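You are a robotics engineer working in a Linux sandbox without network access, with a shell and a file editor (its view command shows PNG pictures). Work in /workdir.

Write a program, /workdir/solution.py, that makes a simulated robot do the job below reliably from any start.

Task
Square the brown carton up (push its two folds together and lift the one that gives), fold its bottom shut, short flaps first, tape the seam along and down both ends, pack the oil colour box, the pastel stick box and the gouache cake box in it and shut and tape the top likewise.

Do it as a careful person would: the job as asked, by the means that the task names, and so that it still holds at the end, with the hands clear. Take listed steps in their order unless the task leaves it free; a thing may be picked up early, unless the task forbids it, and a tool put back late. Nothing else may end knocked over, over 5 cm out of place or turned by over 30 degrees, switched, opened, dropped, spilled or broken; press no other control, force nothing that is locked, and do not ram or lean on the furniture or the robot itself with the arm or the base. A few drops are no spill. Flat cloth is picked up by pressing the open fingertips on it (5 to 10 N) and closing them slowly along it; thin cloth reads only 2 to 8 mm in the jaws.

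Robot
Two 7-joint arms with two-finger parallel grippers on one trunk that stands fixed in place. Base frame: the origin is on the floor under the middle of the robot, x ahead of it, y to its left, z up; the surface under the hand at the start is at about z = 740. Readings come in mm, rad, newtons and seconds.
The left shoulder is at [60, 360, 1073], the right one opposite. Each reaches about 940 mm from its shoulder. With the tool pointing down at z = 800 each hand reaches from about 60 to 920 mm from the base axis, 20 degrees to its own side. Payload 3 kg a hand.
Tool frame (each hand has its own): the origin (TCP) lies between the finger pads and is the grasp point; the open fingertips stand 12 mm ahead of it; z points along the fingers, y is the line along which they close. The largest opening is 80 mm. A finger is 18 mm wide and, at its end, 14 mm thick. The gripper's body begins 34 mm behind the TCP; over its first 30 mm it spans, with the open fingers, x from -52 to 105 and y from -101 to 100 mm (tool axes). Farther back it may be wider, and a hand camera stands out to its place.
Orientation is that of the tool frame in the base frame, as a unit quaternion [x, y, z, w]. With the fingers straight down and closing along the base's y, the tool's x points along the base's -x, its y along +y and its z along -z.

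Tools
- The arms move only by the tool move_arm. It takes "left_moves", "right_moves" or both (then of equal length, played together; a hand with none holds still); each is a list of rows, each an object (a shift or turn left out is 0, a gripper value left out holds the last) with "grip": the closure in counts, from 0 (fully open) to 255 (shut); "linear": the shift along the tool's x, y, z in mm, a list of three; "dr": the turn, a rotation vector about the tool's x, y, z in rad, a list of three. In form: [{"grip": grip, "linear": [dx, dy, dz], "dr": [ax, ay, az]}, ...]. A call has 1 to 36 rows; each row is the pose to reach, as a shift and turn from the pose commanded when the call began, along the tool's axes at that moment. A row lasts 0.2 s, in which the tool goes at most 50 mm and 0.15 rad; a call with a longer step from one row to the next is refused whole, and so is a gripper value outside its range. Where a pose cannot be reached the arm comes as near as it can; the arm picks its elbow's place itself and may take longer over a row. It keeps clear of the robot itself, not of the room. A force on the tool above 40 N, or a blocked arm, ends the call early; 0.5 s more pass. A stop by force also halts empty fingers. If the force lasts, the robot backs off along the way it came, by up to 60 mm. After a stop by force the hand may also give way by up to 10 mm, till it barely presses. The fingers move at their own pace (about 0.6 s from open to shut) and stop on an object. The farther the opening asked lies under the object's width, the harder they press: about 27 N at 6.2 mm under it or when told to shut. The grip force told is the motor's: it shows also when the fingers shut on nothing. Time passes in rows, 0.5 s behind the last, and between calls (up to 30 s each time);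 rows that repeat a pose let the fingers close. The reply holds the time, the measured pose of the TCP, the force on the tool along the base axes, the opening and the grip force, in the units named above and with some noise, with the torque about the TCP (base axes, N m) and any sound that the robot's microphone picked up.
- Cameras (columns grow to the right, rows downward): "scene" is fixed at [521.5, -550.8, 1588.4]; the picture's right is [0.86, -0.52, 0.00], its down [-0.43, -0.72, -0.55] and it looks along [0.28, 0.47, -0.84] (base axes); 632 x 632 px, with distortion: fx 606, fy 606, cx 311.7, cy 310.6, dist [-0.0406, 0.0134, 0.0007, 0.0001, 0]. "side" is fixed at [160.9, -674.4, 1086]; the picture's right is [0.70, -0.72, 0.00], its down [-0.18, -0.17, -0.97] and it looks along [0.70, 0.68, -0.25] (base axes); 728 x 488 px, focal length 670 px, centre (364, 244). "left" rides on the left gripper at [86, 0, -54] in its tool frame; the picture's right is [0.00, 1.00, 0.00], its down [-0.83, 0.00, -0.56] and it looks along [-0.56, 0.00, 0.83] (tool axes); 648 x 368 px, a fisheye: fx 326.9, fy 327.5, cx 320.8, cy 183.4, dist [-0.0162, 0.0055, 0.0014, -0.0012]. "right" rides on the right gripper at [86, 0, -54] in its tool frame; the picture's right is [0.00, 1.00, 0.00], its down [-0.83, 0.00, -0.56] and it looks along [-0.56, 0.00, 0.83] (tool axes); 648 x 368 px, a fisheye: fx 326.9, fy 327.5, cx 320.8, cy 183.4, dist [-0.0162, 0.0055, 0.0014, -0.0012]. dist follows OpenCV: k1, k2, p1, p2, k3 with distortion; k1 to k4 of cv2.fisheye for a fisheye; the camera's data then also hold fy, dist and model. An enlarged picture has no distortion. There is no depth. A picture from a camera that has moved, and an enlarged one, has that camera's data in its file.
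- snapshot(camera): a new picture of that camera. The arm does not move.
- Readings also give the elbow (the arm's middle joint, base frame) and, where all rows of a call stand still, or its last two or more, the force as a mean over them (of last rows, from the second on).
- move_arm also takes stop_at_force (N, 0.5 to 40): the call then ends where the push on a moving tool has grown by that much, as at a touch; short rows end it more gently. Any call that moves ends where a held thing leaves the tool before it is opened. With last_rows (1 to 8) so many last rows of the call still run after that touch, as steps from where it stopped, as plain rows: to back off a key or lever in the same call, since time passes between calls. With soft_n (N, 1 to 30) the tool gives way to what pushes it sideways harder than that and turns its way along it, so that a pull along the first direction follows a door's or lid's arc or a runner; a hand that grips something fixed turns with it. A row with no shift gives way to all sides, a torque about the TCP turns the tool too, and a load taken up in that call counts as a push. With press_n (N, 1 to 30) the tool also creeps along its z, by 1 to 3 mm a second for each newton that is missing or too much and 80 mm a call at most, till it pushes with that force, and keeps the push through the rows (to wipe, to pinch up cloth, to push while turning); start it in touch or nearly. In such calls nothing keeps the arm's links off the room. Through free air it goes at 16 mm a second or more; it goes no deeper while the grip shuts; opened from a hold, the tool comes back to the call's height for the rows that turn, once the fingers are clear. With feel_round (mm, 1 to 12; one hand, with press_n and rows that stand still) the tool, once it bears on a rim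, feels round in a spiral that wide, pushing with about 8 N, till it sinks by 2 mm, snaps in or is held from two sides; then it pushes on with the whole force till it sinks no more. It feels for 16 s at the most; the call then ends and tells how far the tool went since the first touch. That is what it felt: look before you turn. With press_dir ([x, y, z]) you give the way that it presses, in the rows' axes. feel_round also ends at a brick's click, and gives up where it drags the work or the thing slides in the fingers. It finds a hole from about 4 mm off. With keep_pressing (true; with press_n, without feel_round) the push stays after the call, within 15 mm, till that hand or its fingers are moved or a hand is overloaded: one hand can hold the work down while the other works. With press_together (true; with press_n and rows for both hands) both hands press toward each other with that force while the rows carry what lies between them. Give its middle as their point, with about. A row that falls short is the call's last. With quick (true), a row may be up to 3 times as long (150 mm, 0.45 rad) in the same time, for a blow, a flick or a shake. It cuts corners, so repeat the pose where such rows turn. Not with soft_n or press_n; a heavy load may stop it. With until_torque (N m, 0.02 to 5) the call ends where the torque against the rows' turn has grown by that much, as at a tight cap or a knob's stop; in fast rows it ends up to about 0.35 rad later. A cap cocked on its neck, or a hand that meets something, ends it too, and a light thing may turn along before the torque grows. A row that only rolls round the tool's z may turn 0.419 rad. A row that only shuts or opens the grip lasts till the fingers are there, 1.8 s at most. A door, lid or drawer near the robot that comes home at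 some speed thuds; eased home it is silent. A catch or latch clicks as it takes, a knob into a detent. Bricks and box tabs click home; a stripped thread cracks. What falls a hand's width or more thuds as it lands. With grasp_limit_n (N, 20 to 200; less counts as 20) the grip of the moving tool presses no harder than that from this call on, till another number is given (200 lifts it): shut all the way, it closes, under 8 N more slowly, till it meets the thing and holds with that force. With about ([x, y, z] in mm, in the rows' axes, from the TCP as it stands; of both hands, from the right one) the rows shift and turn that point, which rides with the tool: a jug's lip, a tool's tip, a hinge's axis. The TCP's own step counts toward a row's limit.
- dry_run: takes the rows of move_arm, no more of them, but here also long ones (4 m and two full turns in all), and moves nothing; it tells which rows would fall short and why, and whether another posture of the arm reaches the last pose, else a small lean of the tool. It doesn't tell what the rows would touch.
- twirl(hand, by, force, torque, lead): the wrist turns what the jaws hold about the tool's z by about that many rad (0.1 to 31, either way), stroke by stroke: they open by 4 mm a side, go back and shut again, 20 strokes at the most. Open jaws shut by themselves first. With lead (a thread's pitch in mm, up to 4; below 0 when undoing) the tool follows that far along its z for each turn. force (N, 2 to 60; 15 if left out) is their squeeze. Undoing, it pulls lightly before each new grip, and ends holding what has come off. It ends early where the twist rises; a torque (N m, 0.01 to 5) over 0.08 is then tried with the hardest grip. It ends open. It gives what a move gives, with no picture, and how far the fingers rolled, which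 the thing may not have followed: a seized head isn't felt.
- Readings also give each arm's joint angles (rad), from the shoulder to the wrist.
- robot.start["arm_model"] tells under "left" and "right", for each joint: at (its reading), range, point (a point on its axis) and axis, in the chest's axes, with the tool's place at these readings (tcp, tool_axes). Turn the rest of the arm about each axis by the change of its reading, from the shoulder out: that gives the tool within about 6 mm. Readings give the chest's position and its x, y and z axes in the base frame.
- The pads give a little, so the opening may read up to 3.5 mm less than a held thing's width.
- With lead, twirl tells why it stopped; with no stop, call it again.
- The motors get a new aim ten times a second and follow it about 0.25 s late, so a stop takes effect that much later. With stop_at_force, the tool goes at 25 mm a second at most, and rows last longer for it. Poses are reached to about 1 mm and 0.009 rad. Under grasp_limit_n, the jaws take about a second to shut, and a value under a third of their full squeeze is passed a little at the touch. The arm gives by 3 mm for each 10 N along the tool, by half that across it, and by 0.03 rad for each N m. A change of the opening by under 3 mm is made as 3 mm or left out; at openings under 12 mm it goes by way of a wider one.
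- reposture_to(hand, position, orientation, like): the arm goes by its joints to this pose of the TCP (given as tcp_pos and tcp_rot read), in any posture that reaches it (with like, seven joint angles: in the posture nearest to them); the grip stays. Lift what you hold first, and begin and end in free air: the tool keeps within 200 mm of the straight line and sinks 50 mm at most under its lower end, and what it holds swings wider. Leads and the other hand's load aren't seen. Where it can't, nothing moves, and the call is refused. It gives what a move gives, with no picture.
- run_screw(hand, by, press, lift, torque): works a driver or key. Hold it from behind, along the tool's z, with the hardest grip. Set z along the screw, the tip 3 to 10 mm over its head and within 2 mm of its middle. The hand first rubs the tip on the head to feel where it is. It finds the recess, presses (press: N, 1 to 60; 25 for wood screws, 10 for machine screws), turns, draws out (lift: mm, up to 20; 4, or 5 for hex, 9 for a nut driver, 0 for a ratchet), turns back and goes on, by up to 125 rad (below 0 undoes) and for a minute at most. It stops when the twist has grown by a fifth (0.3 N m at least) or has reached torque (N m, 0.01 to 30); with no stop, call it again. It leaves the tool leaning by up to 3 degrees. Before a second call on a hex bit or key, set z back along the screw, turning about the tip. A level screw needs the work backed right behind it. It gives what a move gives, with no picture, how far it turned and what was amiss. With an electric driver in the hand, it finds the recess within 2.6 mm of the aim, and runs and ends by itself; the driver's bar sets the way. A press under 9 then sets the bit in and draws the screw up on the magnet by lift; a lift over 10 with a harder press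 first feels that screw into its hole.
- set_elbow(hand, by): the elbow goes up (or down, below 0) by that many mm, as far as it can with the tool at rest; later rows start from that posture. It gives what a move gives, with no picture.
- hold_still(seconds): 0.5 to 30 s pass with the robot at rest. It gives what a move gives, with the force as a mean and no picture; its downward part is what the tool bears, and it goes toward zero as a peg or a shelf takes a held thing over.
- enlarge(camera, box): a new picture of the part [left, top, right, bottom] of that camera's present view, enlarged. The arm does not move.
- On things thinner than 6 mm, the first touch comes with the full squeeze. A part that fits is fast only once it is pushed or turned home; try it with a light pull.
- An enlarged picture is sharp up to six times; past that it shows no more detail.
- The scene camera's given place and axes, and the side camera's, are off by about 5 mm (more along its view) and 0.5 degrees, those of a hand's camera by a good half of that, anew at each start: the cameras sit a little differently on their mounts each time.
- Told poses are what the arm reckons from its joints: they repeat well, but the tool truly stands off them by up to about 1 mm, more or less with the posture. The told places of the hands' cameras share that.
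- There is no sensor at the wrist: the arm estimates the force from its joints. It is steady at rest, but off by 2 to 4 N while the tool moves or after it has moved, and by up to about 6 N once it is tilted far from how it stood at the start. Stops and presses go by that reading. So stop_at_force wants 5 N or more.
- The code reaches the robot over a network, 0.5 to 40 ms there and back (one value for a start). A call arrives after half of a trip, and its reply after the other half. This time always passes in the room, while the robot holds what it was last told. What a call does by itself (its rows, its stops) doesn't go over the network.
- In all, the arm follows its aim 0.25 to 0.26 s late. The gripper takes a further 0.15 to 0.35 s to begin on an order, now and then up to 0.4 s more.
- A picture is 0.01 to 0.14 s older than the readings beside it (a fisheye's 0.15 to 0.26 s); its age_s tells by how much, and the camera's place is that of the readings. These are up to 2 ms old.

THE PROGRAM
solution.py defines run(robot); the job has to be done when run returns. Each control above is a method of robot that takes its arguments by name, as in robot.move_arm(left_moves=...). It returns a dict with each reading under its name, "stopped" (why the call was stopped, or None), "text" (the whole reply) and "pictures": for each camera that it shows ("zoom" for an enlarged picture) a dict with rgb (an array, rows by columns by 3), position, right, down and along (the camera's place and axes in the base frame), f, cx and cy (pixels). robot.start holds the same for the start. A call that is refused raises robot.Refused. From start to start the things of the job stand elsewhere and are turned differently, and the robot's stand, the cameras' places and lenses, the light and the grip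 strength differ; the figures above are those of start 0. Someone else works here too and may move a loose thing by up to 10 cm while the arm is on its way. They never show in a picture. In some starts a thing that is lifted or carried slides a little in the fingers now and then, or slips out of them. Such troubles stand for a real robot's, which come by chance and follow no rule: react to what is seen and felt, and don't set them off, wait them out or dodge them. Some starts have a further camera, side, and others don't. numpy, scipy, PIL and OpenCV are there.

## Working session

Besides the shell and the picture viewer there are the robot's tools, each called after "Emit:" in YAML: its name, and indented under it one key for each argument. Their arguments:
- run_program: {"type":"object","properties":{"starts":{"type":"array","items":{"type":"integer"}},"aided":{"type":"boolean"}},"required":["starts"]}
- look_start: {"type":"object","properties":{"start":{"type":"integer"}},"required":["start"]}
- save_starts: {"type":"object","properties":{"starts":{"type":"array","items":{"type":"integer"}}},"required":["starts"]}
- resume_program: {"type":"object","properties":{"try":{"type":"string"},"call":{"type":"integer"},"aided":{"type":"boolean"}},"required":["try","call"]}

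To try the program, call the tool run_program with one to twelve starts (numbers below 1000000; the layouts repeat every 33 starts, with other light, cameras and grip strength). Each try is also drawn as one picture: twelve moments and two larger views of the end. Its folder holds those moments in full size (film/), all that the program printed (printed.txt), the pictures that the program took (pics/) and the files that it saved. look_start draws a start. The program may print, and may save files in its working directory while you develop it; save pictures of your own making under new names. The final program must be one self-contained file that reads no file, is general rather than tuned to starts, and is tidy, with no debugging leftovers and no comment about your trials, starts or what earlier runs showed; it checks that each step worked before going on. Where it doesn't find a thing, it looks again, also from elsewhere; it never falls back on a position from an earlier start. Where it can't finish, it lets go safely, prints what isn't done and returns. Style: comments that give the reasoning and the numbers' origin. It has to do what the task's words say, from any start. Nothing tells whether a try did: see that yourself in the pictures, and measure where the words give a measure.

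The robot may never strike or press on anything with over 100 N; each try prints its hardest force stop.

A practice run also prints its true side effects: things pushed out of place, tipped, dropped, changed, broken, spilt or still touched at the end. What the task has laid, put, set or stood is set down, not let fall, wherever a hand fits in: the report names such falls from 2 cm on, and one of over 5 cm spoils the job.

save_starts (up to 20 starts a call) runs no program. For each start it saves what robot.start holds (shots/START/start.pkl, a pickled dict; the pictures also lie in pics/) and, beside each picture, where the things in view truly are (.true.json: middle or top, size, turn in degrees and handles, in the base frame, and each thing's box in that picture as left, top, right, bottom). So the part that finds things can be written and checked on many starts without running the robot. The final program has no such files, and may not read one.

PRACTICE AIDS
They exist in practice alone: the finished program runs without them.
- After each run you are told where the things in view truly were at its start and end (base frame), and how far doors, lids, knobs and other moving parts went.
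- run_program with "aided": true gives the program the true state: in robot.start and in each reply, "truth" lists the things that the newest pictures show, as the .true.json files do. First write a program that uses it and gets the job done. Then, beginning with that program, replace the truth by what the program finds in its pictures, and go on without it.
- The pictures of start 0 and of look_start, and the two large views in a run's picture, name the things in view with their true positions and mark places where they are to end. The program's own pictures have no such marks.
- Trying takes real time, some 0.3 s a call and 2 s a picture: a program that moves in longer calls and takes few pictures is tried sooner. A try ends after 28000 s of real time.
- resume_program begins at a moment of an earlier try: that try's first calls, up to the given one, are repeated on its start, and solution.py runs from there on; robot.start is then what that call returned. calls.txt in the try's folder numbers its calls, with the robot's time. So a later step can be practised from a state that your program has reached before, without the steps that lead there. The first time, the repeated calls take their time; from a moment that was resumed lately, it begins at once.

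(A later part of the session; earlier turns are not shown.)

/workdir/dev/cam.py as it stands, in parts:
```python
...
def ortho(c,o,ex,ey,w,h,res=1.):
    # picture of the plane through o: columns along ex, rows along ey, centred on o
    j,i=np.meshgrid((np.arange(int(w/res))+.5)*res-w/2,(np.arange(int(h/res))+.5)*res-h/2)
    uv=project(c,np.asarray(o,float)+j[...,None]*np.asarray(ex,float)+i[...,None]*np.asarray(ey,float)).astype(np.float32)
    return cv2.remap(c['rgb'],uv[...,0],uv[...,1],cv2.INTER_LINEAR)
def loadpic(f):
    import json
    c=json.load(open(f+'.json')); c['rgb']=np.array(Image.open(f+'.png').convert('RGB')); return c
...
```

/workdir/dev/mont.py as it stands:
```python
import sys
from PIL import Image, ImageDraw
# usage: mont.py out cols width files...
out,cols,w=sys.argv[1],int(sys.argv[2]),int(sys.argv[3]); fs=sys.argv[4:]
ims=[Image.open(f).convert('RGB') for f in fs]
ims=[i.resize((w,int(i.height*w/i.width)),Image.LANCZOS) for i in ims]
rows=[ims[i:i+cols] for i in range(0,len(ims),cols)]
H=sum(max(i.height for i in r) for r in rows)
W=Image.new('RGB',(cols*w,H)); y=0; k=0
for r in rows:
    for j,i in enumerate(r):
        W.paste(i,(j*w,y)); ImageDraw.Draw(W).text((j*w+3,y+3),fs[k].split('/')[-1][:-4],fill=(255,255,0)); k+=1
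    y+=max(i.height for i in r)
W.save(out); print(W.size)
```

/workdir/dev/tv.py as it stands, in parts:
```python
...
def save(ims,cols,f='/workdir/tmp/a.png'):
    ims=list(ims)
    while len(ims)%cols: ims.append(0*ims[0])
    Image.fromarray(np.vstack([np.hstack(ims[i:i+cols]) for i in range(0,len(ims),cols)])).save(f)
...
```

Emit:
resume_program:
  try: "066_start100"
  call: 181
  aided: true

```text
start 100: the program ran to its end; ended at 374 s after 71 calls; force stops 0; side effects: cp carton back bottom is still touched; cp carton front bottom is still touched; cp gun is still touched; picture: runs/068_start100/film.png
truly, at the start (base frame, mm): brown carton middle [646.0, -214.0, 742.0], turned -109.0 degrees; oil colour box middle [681.0, 11.0, 755.0], turned 5.0 degrees; brown carton inside top [606.0, -200.0, 818.0], turned -109.0 degrees; pastel stick box middle [616.0, 128.0, 753.0], turned 62.0 degrees; gouache cake box middle [829.0, 65.0, 751.0], turned -12.0 degrees; brown carton back bottom flap middle [515.0, -327.0, 751.0], turned to 0.0 degrees (shut 90.0, open 0.0); brown carton right bottom flap middle [507.0, -362.0, 744.0], turned to -0.0 degrees (shut 90.0, open 0.0); brown carton back wall middle [596.0, -356.0, 751.0], turned to 178.0 degrees (shut 90.0, open 0.0); brown carton right wall middle [585.0, -389.0, 744.0], turned to 2.0 degrees (shut 90.0, open 0.0); brown carton front bottom flap middle [564.0, -186.0, 742.0], turned to 0.0 degrees (shut 90.0, open 0.0); brown carton left bottom flap middle [579.0, -154.0, 748.0], turned to 0.0 degrees (shut 90.0, open 0.0); brown carton back top flap middle [678.0, -384.0, 751.0], turned to 0.0 degrees (shut 90.0, open 0.0); brown carton left wall middle [657.0,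 -181.0, 748.0], turned to 2.0 degrees (shut 90.0, open 0.0); brown carton right top flap middle [663.0, -416.0, 744.0], turned to -0.0 degrees (shut 90.0, open 0.0); brown carton front top flap middle [727.0, -242.0, 742.0], turned to 0.0 degrees (shut 90.0, open 0.0); brown carton left top flap middle [735.0, -208.0, 748.0], turned to 0.0 degrees (shut 90.0, open 0.0)
truly, at the end (base frame, mm): brown carton middle [637.0, -4.0, 864.0], turned 173.0 degrees; oil colour box middle [676.0, 254.0, 755.0], turned 0.0 degrees; brown carton inside top [629.0, -80.0, 906.0], turned 173.0 degrees; pastel stick box middle [536.0, 255.0, 753.0], turned 0.0 degrees; gouache cake box middle [537.0, 405.0, 751.0], turned 0.0 degrees; brown carton right bottom flap middle [552.0, -73.0, 908.0], turned to 90.0 degrees (shut 90.0, open 0.0); brown carton right wall middle [514.0, -67.0, 864.0], turned to 87.4 degrees (shut 90.0, open 0.0); red tape gun middle [637.0, -84.0, 1074.0], turned -8.0 degrees; brown carton back bottom flap middle [618.0, -118.0, 912.0], turned to 90.3 degrees (shut 90.0, open 0.0); brown carton front bottom flap middle [633.0, -42.0, 912.0], turned to 90.3 degrees (shut 90.0, open 0.0); brown carton back wall middle [613.0, -156.0, 864.0], turned to 92.6 degrees (shut 90.0, open 0.0); brown carton right top flap middle [514.0, -67.0, 781.0], turned to 0.1 degrees (shut 90.0, open 0.0); brown carton left bottom flap middle [699.0, -87.0, 908.0], turned to 90.0 degrees (shut 90.0, open 0.0); brown carton back top flap middle [614.0, -152.0, 778.0], turned to 4.9 degrees (shut 90.0, open 0.0); brown carton front top flap middle [638.0, -3.0, 778.0], turned to -1.4 degrees (shut 90.0, open 0.0); brown carton left wall middle [736.0, -93.0, 864.0], turned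 to 87.4 degrees (shut 90.0, open 0.0)
truly, parts that move: brown carton back bottom flap turns from 90 (shut) to 0 (open) degrees: 0 at the start, 0 to 90.3 on the way, 90.3 at the end; brown carton right bottom flap turns from 90 (shut) to 0 (open) degrees: -0 at the start, -0 to 90 on the way, 90 at the end; brown carton back wall turns from 90 (shut) to 0 (open) degrees: 178 at the start, 92.6 to 178 on the way, 92.6 at the end; brown carton right wall turns from 90 (shut) to 0 (open) degrees: 2 at the start, 2 to 87.4 on the way, 87.4 at the end; brown carton front bottom flap turns from 90 (shut) to 0 (open) degrees: 0 at the start, 0 to 90.3 on the way, 90.3 at the end; brown carton left bottom flap turns from 90 (shut) to 0 (open) degrees: 0 at the start, 0 to 90 on the way, 90 at the end; brown carton back top flap turns from 90 (shut) to 0 (open) degrees: 0 at the start, 0 to 5.1 on the way, 4.9 at the end; brown carton left wall turns from 90 (shut) to 0 (open) degrees: 2 at the start, 2 to 87.4 on the way, 87.4 at the end
restored longs mismatch 0.5
{'name': 'red tape gun', 'centre': [654.0, -565.0, 769.0], 'size': [307.0, 125.0, 58.0], 'yaw': 9.0, 'tilt': 0, 'foot_top_z': [740.0, 798.0], 'handles': [[565.0, -597.0, 769.0]]}
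held gun in tool [-52.1  17.7  -0.1] 9.0 0 M [-0.17, 0.28, -0.01]
25 gun in tool [-52.4  17.9   7.1] 9.0 7 M [0.04, 0.18, -0.04]
25b gun in tool [-52.5  17.9   6.9] 9.0 7 M [-0.02, 0.26, -0.09]
90 gun in tool [-48.7  16.9  23.3] 9.0 26 M [-0.1, 0.54, 0.0]
90b gun in tool [-48.6  17.4  23.7] 9.0 25 M [-0.12, 0.35, 0.04]
held2 gun in tool [-53.1  17.   -0.5] 9.0 0 M [-0.09, 0.33, 0.0]
0.3 gun in tool [-53.7  16.9   1.5] 9.0 23 M [0.16, 0.2, 0.03]
0.6 gun in tool [-53.7  18.1   1.2] 8.0 45 M [0.26, 0.85, 0.27]
1 gun in tool [-54.5  17.3   1.2] 9.0 74 M [0.51, 0.86, 0.22]
there gun in tool [-53.9  17.6   1.7] -10.0 90 M [0.76, 0.48, 0.59]
105 -2 F [-0.4  0.   0.4] o 22.0 
105 0 F [-0.8 -0.1  3.1] o 22.0 
85 0 F [0.8 0.3 1.7] o 22.0 heard: rip
85 0.7 F [0.8 0.1 5.2] o 22.0 
65 0.7 F [ 0.5 -1.4  6.7] o 22.0 heard: rip
65 1.4 F [ 0.5 -1.2  6.7] o 22.0 
45 1.4 F [1.5 0.9 9. ] o 22.0 heard: rip
45 2.1 F [1.6 0.8 9. ] o 22.0 
25 2.1 F [1.5 2.  9.9] o 22.0 heard: rip
25 2.8 F [ 1.4  1.4 12.4] o 22.0 
5 2.8 F [ 2.5  0.5 12.6] o 22.0 heard: rip
5 3.5 F [ 2.6  0.5 12.6] o 22.0 
-15 3.5 F [ 2.9 -0.4 11.4] o 22.0 heard: rip
end gun in tool [-53.9  17.    1.8] -8.0 90 M [1.12, 0.03, 0.73]
```

```bash
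cd /workdir; ls runs/068_start100/pics | grep png | tr '\n' ' '; cd runs/068_start100/pics; python3 /workdir/dev/mont.py /workdir/tmp/a.png 4 400 $(ls *.png | grep -v ^000 | grep -E "right|left")
```

```text
217_right.png 220_right.png 225_right.png 227_right.png 229_right.png 231_right.png 233_right.png 234_scene.png 240_right.png 245_right.png 248_right.png 252_right.png 255_right.png 256_scene.png 261_right.png 289_right.png 290_left.png (1600, 908)
```

View /workdir/tmp/a.png

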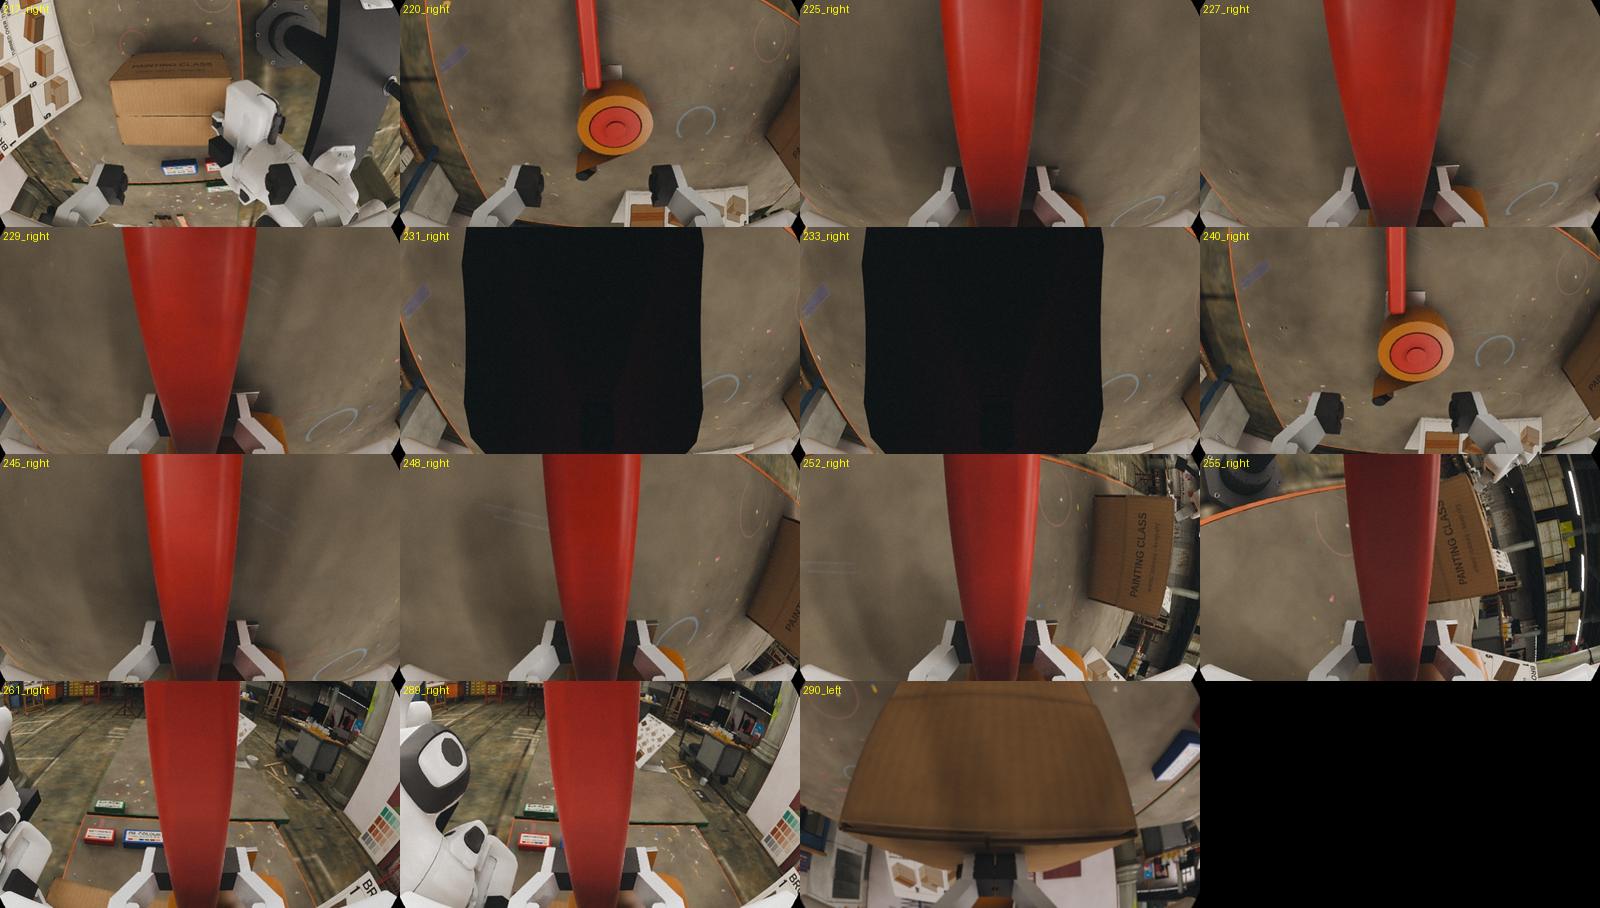

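```bash
cd /workdir && dev/lg 066:104 'fold_long|== centre2|standing' 19 250 | sed -E 's/ C\[[^]]*\] y[-0-9.]* t90 phi[0-9]*//; s/ b [^t]* t / t /' ; dev/lg 066:104 '  #' 32 150 | head -26
```

```text
 # 37 standing[2] [625.1 -75.2 -6.4 2.7 61. 59.5 -4.9 -2.] ERR [-0.9 0.3 -0.4 0.4 2.2 2.4 -0.6 0.6]
 # 38 standing[2] [622.6 -74.2 -6.3 0.5 60.9 59.5 -4.7 -2.2] ERR [-1.4 0.3 -0.3 0.4 2.1 2.4 -0.4 0.4]
 # == centre2 at t=649.3
654.1 fold_long_flaps:1224 L[626.4 -40.9 958.8]F[-0.7 1.4 0.7]o80m67 t 57 59 -4 -3
655.0 fold_long_flaps:1226 L[626.1 -41. 898.8]F[-0.6 1.3 -1.6]o80m62 t 57 59 -4 -3
656.7 fold_long_flaps:1227 L[625.9 -42. 847.3]F[-0.2 0.8 2.5]o79m57 t 90 90 -4 -3
658.5 fold_long_flaps:1228 R[681.9 -177.1 985.3]F[-1. 0.6 0.2]o1m66 t 90 90 -4 -3
659.4 fold_long_flaps:1230 R[681.6 -173.4 932.6]F[0.4 0. 2.2]o1m66 t 90 90 -4 -3
662.9 fold_long_flaps:1231 R[688. -120.7 907.3]F[-0.9 -2.8 5.7]o1m69 t 90 90 39 -3
665.5 fold_long_flaps:1232 L[575.9 51.9 987.3]F[-0.4 1.5 -2.8]o80m63 t 86 85 39 -3
669.1 fold_long_flaps:1234 R[690.5 -94.6 854.]F[-3.3 1. 18.9]o1m64 t 90 90 90 -3
671.9 fold_long_flaps:1235 L[541.1 15.8 978.3]F[-1.7 1.1 -0.6]o1m42 t 90 90 90 -3
672.7 fold_long_flaps:1237 L[541.3 14.4 939.2]F[-0.9 1.7 -1.]o1m41 t 90 90 90 -3
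677.9 fold_long_flaps:1238 L[533.8 -62.4 881.]F[-1. -0.6 2.4]o1m42 t 90 90 90 68
679.2 fold_long_flaps:1240 R[690.4 -99.4 874.5]F[0.5 1.2 1.3]o2m66 t 89 88 72 69
680.5 fold_long_flaps:1241 R[680.6 -178.8 963.4]F[0.3 1. 0.5]o1m65 t 88 88 69 69
682.4 fold_long_flaps:1242 L[536.3 -64. 864.1]F[-0.7 10.9 20.7]o0m41 t 89 89 82 82
683.5 fold_long_flaps:1243 L[532.8 -66.5 856.3]F[0.1 2.5 4.1]o1m40 t 90 90 88 88 stopped in row 1 (left hand): the force on the tool passed its limit at 40 N (the readings are from after the stop); the comma
 File "solution.py", line 1243, in fold_long_flaps
 # 17 standing[2] [617.7 -72.5 -5.9 -2.5 60.7 59.9 -0.6 1.1] ERR [-1.3 1.5 0.1 -0.2 2. 1.8 -1.6 2.]
 # == centre at t=260.3
 # 18 standing[1] [614.4 -78.5 -6.3 0. 90. 90. 90. 90.] ERR [-2.6 0.5 -0.3 2.2 0. 0. -0.1 -0.3]
 # == longs at t=297.8
 # 19 gun[1] [657.3 -464.5 9.7] ERR [3.3 1.5 -0.3]
 # == tape at t=357.1
 # 20 standing[2] [619.3 -75. -5.5 0. 90. 90. 90. 90.] ERR [1.3 0.5 -0.5 2.4 0. 0. -0.3 -0.3]
 # 21 taped[2] True ERR 
 # == back at t=397.3
 # 22 standing[2] [625.9 -75.2 -5.9 2.3 -0.9 -1.8 0.4 0.7] ERR [-1.1 -0.2 0.1 0.1 -0.9 -1.8 -0.5 -0.1]
 # == flip at t=426.1
 # 23 standing[2] [625.5 -75.8 -5.8 2.4 -0.5 -2. -23.5 -25.] ERR [-1. -0.3 0.2 -0.2 -0.5 -2. -0.1 -2.4]
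 # == spread at t=440.0
 # 24 box[1] ('oil', array([538. , 255.4, 0.])) ERR [-0. 0.4 0.]
 # 25 packed[1] ('oil', array([625. , -76.4, 84.])) ERR [-0. 0.6 -0.]
 # 26 standing[2] [625.7 -76.2 -5.8 2.5 -0.9 -2.1 -23.5 -25.2] ERR [-0.8 -0.7 0.2 -0.1 -0.9 -2.1 -0.1 -2.6]
 # 27 box[1] ('pas', array([678.6, 255.4, 0.4])) ERR [0.6 0.4 0.4]
 # 28 packed[1] ('pas', array([625.4, -76.1, 84.2])) ERR [-0.6 0.9 0.2]
 # 29 standing[2] [625.3 -75.7 -6. 2.6 -0.9 -2.2 -23.7 -22.9] ERR [-1.2 -0.2 0. -0.1 -0.9 -2.2 -0.3 -0.3]
 # 30 box[1] ('gou', array([658.3, 355.1, 0.])) ERR [0.3 0.1 0.]
 # 31 packed[1] ('gou', array([624.8, -76.5, 84.2])) ERR [-0.2 1.5 0.2]
 # 32 standing[2] [625.4 -76. -5.8 2.6 -0.3 -2.2 -23.5 -25.7] ERR [-1.1 -0.5 0.2 -0.1 -0.3 -2.2 -0.1 -3.1]
 # 33 standing[2] [625.8 -75.5 -5.8 2.4 -0.8 -1.8 -4.5 -2.] ERR [-0.7 -0. 0.2 -0.2 -0.8 -1.8 -0.2 0.6]
 # == pack at t=571.6
 # 34 standing[2] [624.3 -75.7 -6.1 2.4 -0.6 43.4 -4.5 -2.1] ERR [-0.7 -0.2 -0.1 0.2 -0.6 -0.7 -0.2 0.5]
 # 35 standing[2] [624. -75.4 -6.2 2.6 -0.7 59.2 -4.6 -1.8] ERR [-1. 0.1 -0.2 0.3 -0.7 2. -0.3 0.8]
```

```bash
cd /workdir && for r in 066:100 066:104 066:113 066:119; do echo $r; dev/lg $r 'fold_long_flaps:12(38|40|41|42|43)' 10 250 | head -5 | sed -E 's/ C\[[^]]*\] y[-0-9.]* t90 phi[0-9]*//; s/ t .*//; s/fold_long_flaps//'; done; dev/lg 055 'fold_long' 28 200 | sed -E 's/ C\[[^]]*\] y[-0-9.]* t90 phi[0-9]*//; s/fold_long_flaps//' | tail -6; ls runs/066_start104/pics | tail -3; grep -n "6[78][0-9]\.[0-9] s" runs/066_start104/calls.txt | head -20
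```

```text
066:100
294.8 :1238 L[534.1 -61.9 953.9]F[0.2 2.6 4.7]o2m38 b 90 90 90 71
296.1 :1240 R[690.9 -98.5 949.6]F[2.6 1.4 -0.5]o2m70 b 89 89 72 71
297.3 :1241 R[681.6 -178.2 1038.4]F[0.9 0.1 -3.7]o2m67 b 89 89 71 71
299.3 :1242 L[533.9 -65.1 931.5]F[0.9 5. 7.5]o1m34 b 90 90 88 88
300.0 :1243 L[533.8 -65.9 928.5]F[-0.3 5.4 12.3]o1m34 b 90 90 90 90
066:104
289.1 :1238 L[527.5 -62.6 955.]F[-2.4 0.8 4.2]o1m37 b 90 90 90 69
290.4 :1240 R[684.6 -97.5 950.5]F[-0.5 0.6 1.6]o2m69 b 89 89 71 70
291.6 :1241 R[677.2 -177.1 1038.1]F[1.2 0.1 0.2]o2m67 b 89 89 69 69
293.5 :1242 L[528. -65.6 931.8]F[-1.1 3. 4.1]o1m33 b 90 90 87 87
294.2 :1243 L[528.2 -66. 927.9]F[0.4 2.8 8.2]o1m32 b 90 90 90 90
066:113
346.4 :1238 L[584.4 -60.8 954.4]F[-4.8 -1.7 6.2]o1m46 b 90 90 90 69
347.7 :1240 R[741.4 -94. 949.9]F[1.5 2. 1.6]o1m62 b 90 89 72 70
348.8 :1241 R[732.9 -174.1 1038.1]F[1. 0.5 1.9]o1m73 b 89 89 70 70
350.8 :1242 L[585. -64.6 931.8]F[-1.1 -1.1 9.4]o1m43 b 90 90 88 87
351.5 :1243 L[584.8 -64.8 928.1]F[-1.2 -1.4 12.8]o1m42 b 90 90 90 90
066:119
294.1 :1238 L[531.8 -61.7 954.5]F[2.7 -1.5 5.1]o2m39 b 90 90 90 70
295.4 :1240 R[689.6 -97.7 950.5]F[1.4 -0.5 0.3]o1m70 b 89 89 72 70
296.7 :1241 R[681.8 -177.7 1039.5]F[0.5 1.1 -1.]o1m67 b 89 89 70 70
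298.6 :1242 L[531.3 -65.5 932.2]F[0.9 0.9 8.6]o1m36 b 90 90 87 88
299.4 :1243 L[531.3 -66. 928.6]F[1.1 1.2 13.6]o1m35 b 90 90 90 90
561.9 :767 L[542.1 15.8 938.8]F[0.5 0.9 2.6]o2m39 b 90 90 90 90 t 90 90 90 -4
567.0 :768 L[533.5 -64.4 879.8]F[2. 1.2 5.9]o2m25 b 90 90 90 90 t 90 90 90 70
568.3 :770 R[691.4 -100.5 875.6]F[0.3 -0.5 2.]o3m62 b 90 90 90 90 t 89 88 71 70
569.4 :771 R[682.1 -180.2 964.3]F[-0.5 1.8 2.5]o3m64 b 90 90 90 90 t 89 88 70 70
571.3 :772 L[533.6 -69.5 857.2]F[2.4 -1. 8.3]o2m22 b 90 90 90 90 t 90 90 88 87
572.0 :773 L[533.2 -69.6 854.]F[2.4 -1. 12.6]o1m22 b 90 90 90 90 t 90 90 90 90
431_left.png
432_right.json
432_right.png
394:394 671.9 s move_arm
395:395 672.7 s move_arm
396:396 677.9 s move_arm
397:397 679.2 s move_arm
398:398 680.5 s move_arm
399:399 682.4 s move_arm
400:400 683.5 s move_arm
```

```bash
cd /workdir; cat dev/cam.py | head -40; cat dev/tv.py; ls shots/0 shots/0/pics
```

```text
def project(c,P):
    P=np.asarray(P,float); d=P-np.asarray(c['position'])
    x=d@np.asarray(c['right']); y=d@np.asarray(c['down']); z=d@np.asarray(c['along'])
    fy=c.get('fy',c['f']); k=c.get('dist')
    if c.get('model')=='fisheye':
        r=np.hypot(x,y)+1e-9; th=np.arctan2(r,z); t2=th*th
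        g=th*(1+t2*(k[0]+t2*(k[1]+t2*(k[2]+t2*k[3]))))/r
        u,v=x*g,y*g
    else:
        z=np.maximum(z,1e-3); u,v=x/z,y/z
        if k is not None:
            r2=np.minimum(u*u+v*v,2); g=1+r2*(k[0]+r2*(k[1]+r2*k[4]))
            u,v=u*g+2*k[2]*u*v+k[3]*(r2+2*u*u), v*g+k[2]*(r2+2*v*v)+2*k[3]*u*v
    return np.stack([c['f']*u+c['cx'],fy*v+c['cy']],-1)
def ortho(c,o,ex,ey,w,h,res=1.):
    # picture of the plane through o: columns along ex, rows along ey, centred on o
    j,i=np.meshgrid((np.arange(int(w/res))+.5)*res-w/2,(np.arange(int(h/res))+.5)*res-h/2)
    uv=project(c,np.asarray(o,float)+j[...,None]*np.asarray(ex,float)+i[...,None]*np.asarray(ey,float)).astype(np.float32)
    return cv2.remap(c['rgb'],uv[...,0],uv[...,1],cv2.INTER_LINEAR)
def loadpic(f):
    import json
    c=json.load(open(f+'.json')); c['rgb']=np.array(Image.open(f+'.png').convert('RGB')); return c
def grid(im,w,h,res,stepmm=10,off=(0,0)):
    im=im.copy()
    for x in np.arange(np.ceil((off[0]-w/2)/stepmm)*stepmm,off[0]+w/2,stepmm):
        X=int(round((x-off[0]+w/2)/res-.5)); cv2.line(im,(X,0),(X,im.shape[0]),(0,255,255) if x%50==0 else (90,140,140),1)
        if x%50==0 or stepmm<10 and x%10==0: cv2.putText(im,str(int(x)),(X+2,12),0,0.4,(255,255,0))
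    for y in np.arange(np.ceil((off[1]-h/2)/stepmm)*stepmm,off[1]+h/2,stepmm):
        Y=int(round((y-off[1]+h/2)/res-.5)); cv2.line(im,(0,Y),(im.shape[1],Y),(0,255,255) if y%50==0 else (90,140,140),1)
        if y%50==0 or stepmm<10 and y%10==0: cv2.putText(im,str(int(y)),(2,Y-2),0,0.4,(255,255,0))
    return im
def campose(pos, along, right):
    a=unit(along); r=unit(np.asarray(right,float)-a*np.dot(right,a)); d=np.cross(a,r)
    Ct=np.column_stack([[0,1,0],unit([-0.827,0,-0.562]),unit([-0.562,0,0.827])])
    R=np.column_stack([r,d,a])@Ct.T
    return np.asarray(pos,float)-R@A(86,0,-54), R
# offline test harness for the vision
import pickle,glob,sys,time,json
from PIL import Image
exec(open('/workdir/src/a_base.py').read()); exec(open('/workdir/src/b_sight.py').read())
np.set_printoptions(precision=1,suppress=True,linewidth=200)
def obs(run,kind='*'): return [(f.split('/')[-1][:-4],pickle.load(open(f,'rb'))) for f in sorted(glob.glob(f'/workdir/runs/{run}/obs/*_{kind}.pkl'))]
def views_of(o,cams): return [View(p,p.get('opening',80),cams[p['hand']]) for p in o['pics']]
def unplain(x):
    if isinstance(x, tuple) and len(x) == 3 and isinstance(x[0], str) and x[0] == '@': return globals()[x[1]](**x[2])
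    return x
def overlay(view,shape,scale=1.5,text=''):
    im=cv2.resize(view.picture['rgb'],None,fx=scale,fy=scale,interpolation=cv2.INTER_CUBIC)
    P=shape.points(20).reshape(-1,3); P=P[~shape.hides(P,view.position)]
    for u,v in (view.project(P)+.5)*scale-.5:
        if 0<=u<im.shape[1]-1 and 0<=v<im.shape[0]-1: im[int(round(v)),int(round(u))]=(0,255,255)
    cv2.putText(im,text,(3,14),0,.5,(255,255,0)); return im
def save(ims,cols,f='/workdir/tmp/a.png'):
    ims=list(ims)
    while len(ims)%cols: ims.append(0*ims[0])
    Image.fromarray(np.vstack([np.hstack(ims[i:i+cols]) for i in range(0,len(ims),cols)])).save(f)
def true_standing(T,guess):
    P=lambda n: vec(*T['brown carton'+n]['centre'])
    if 'brown carton' not in T or 'brown carton back wall' not in T: return None
    f,k=P(''),P(' back wall'); c=(f+k)/2; es=(f-k)*np.sign((f-k)[1])
    yaw=wrap(T['brown carton']['yaw'],0,180); end='bottom' if c[2]>830 else 'top'
    out=Standing(vec(c[0],c[1],RIM_INVERTED if end=='bottom' else RIM_UPRIGHT),yaw,wrap(bearing(es)-90-yaw),np.full(4,np.nan))
    for w in ('right','left','back','front'):
        t=T.get(f'brown carton {w} {end} flap')
        if t: p=out.local(vec(*t['pivot'])); out.flaps[int(p[0]>0) if w in ('right','left') else 2+int(p[1]>0)]=t['now']
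    return out
def sv(c): return np.r_[c.origin[:2],c.yaw,c.skew,c.flaps]
shots/0:
pics
start.pkl

shots/0/pics:
000_left.json
000_left.png
000_left.true.json
000_right.json
000_right.png
000_right.true.json
000_scene.json
000_scene.png
000_scene.true.json
000_side.json
000_side.png
000_side.true.json
```

```bash
cd /workdir && cat > dev/t_card.py <<'EOF'
exec(open('/workdir/dev/tv.py').read()); exec(open('/workdir/dev/cam.py').read())
E=[550,450,450,450,500,450,550,450,500,550,500,500,450,500,550,450,500,500,450,550,450,500,500,500,550,500,550,450,500,450,550,500,450]
out=[]
for s in range(33):
    c=loadpic(f'/workdir/shots/{s}/pics/000_scene')
    im=ortho(c,(1000,-200,740),(1,0,0),(0,1,0),500,1000,2.).astype(float)
    g=im.min(2); m=(g>0.62*np.percentile(g,99))&(np.ptp(im,axis=2)<0.3*g)
    m=cv2.morphologyEx(m.astype(np.uint8),cv2.MORPH_CLOSE,np.ones((9,9))); m=cv2.morphologyEx(m,cv2.MORPH_OPEN,np.ones((21,9)))
    n,l,st,_=cv2.connectedComponentsWithStats(m); k=1+np.argmax(st[1:,4]); ys,xs=np.nonzero(l==k)
    x0=np.percentile(xs,.5); yy=ys[xs<x0+8]
    out.append(f'{s}:{750+2*x0-E[s]:.0f}({E[s]}) y{-700+2*yy.min()}..{-700+2*yy.max()}')
print('  '.join(out))
EOF
python3 dev/t_card.py
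```

```text
0:604(550) y-358..144  1:308(450) y198..298  2:300(450) y12..298  3:390(450) y-112..24  4:450(500) y-22..42  5:642(450) y-654..-574  6:204(550) y-78..298  7:388(450) y-416..-152  8:436(500) y-304..4  9:516(550) y-460..-414  10:500(500) y0..58  11:360(500) y-434..54  12:462(450) y-492..-446  13:574(500) y-472..26  14:502(550) y-72..-8  15:580(450) y-516..-470  16:566(500) y-524..-28  17:528(500) y-120..150  18:506(450) y-660..-474  19:462(550) y-258..-8  20:628(450) y-408..-196  21:498(500) y24..92  22:398(500) y-48..136  23:576(500) y-372..-326  24:564(550) y-510..-22  25:450(500) y-316..136  26:440(550) y-508..-44  27:632(450) y16..208  28:584(500) y-476..16  29:504(450) y-514..2  30:542(550) y-398..-350  31:456(500) y-380..60  32:492(450) y-404..-356
```

```bash
cd /workdir && cat > dev/t_card.py <<'EOF'
exec(open('/workdir/dev/tv.py').read()); exec(open('/workdir/dev/cam.py').read())
E=[550,450,450,450,500,450,550,450,500,550,500,500,450,500,550,450,500,500,450,550,450,500,500,500,550,500,550,450,500,450,550,500,450]
ims=[]
for s in range(33):
    c=loadpic(f'/workdir/shots/{s}/pics/000_scene')
    im=ortho(c,(E[s]+400,-200,740),(1,0,0),(0,1,0),330,900,3.).copy()
    for d in (350,400,450): cv2.line(im,((d-235)//3,0),((d-235)//3,8),(0,255,255)); cv2.line(im,((d-235)//3,180),((d-235)//3,190),(0,255,255))
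    cv2.putText(im,f'{s} {E[s]}',(2,295),0,.4,(255,255,0)); ims.append(im)
save(ims,11)
EOF
python3 dev/t_card.py
```

```text
(no output)
```

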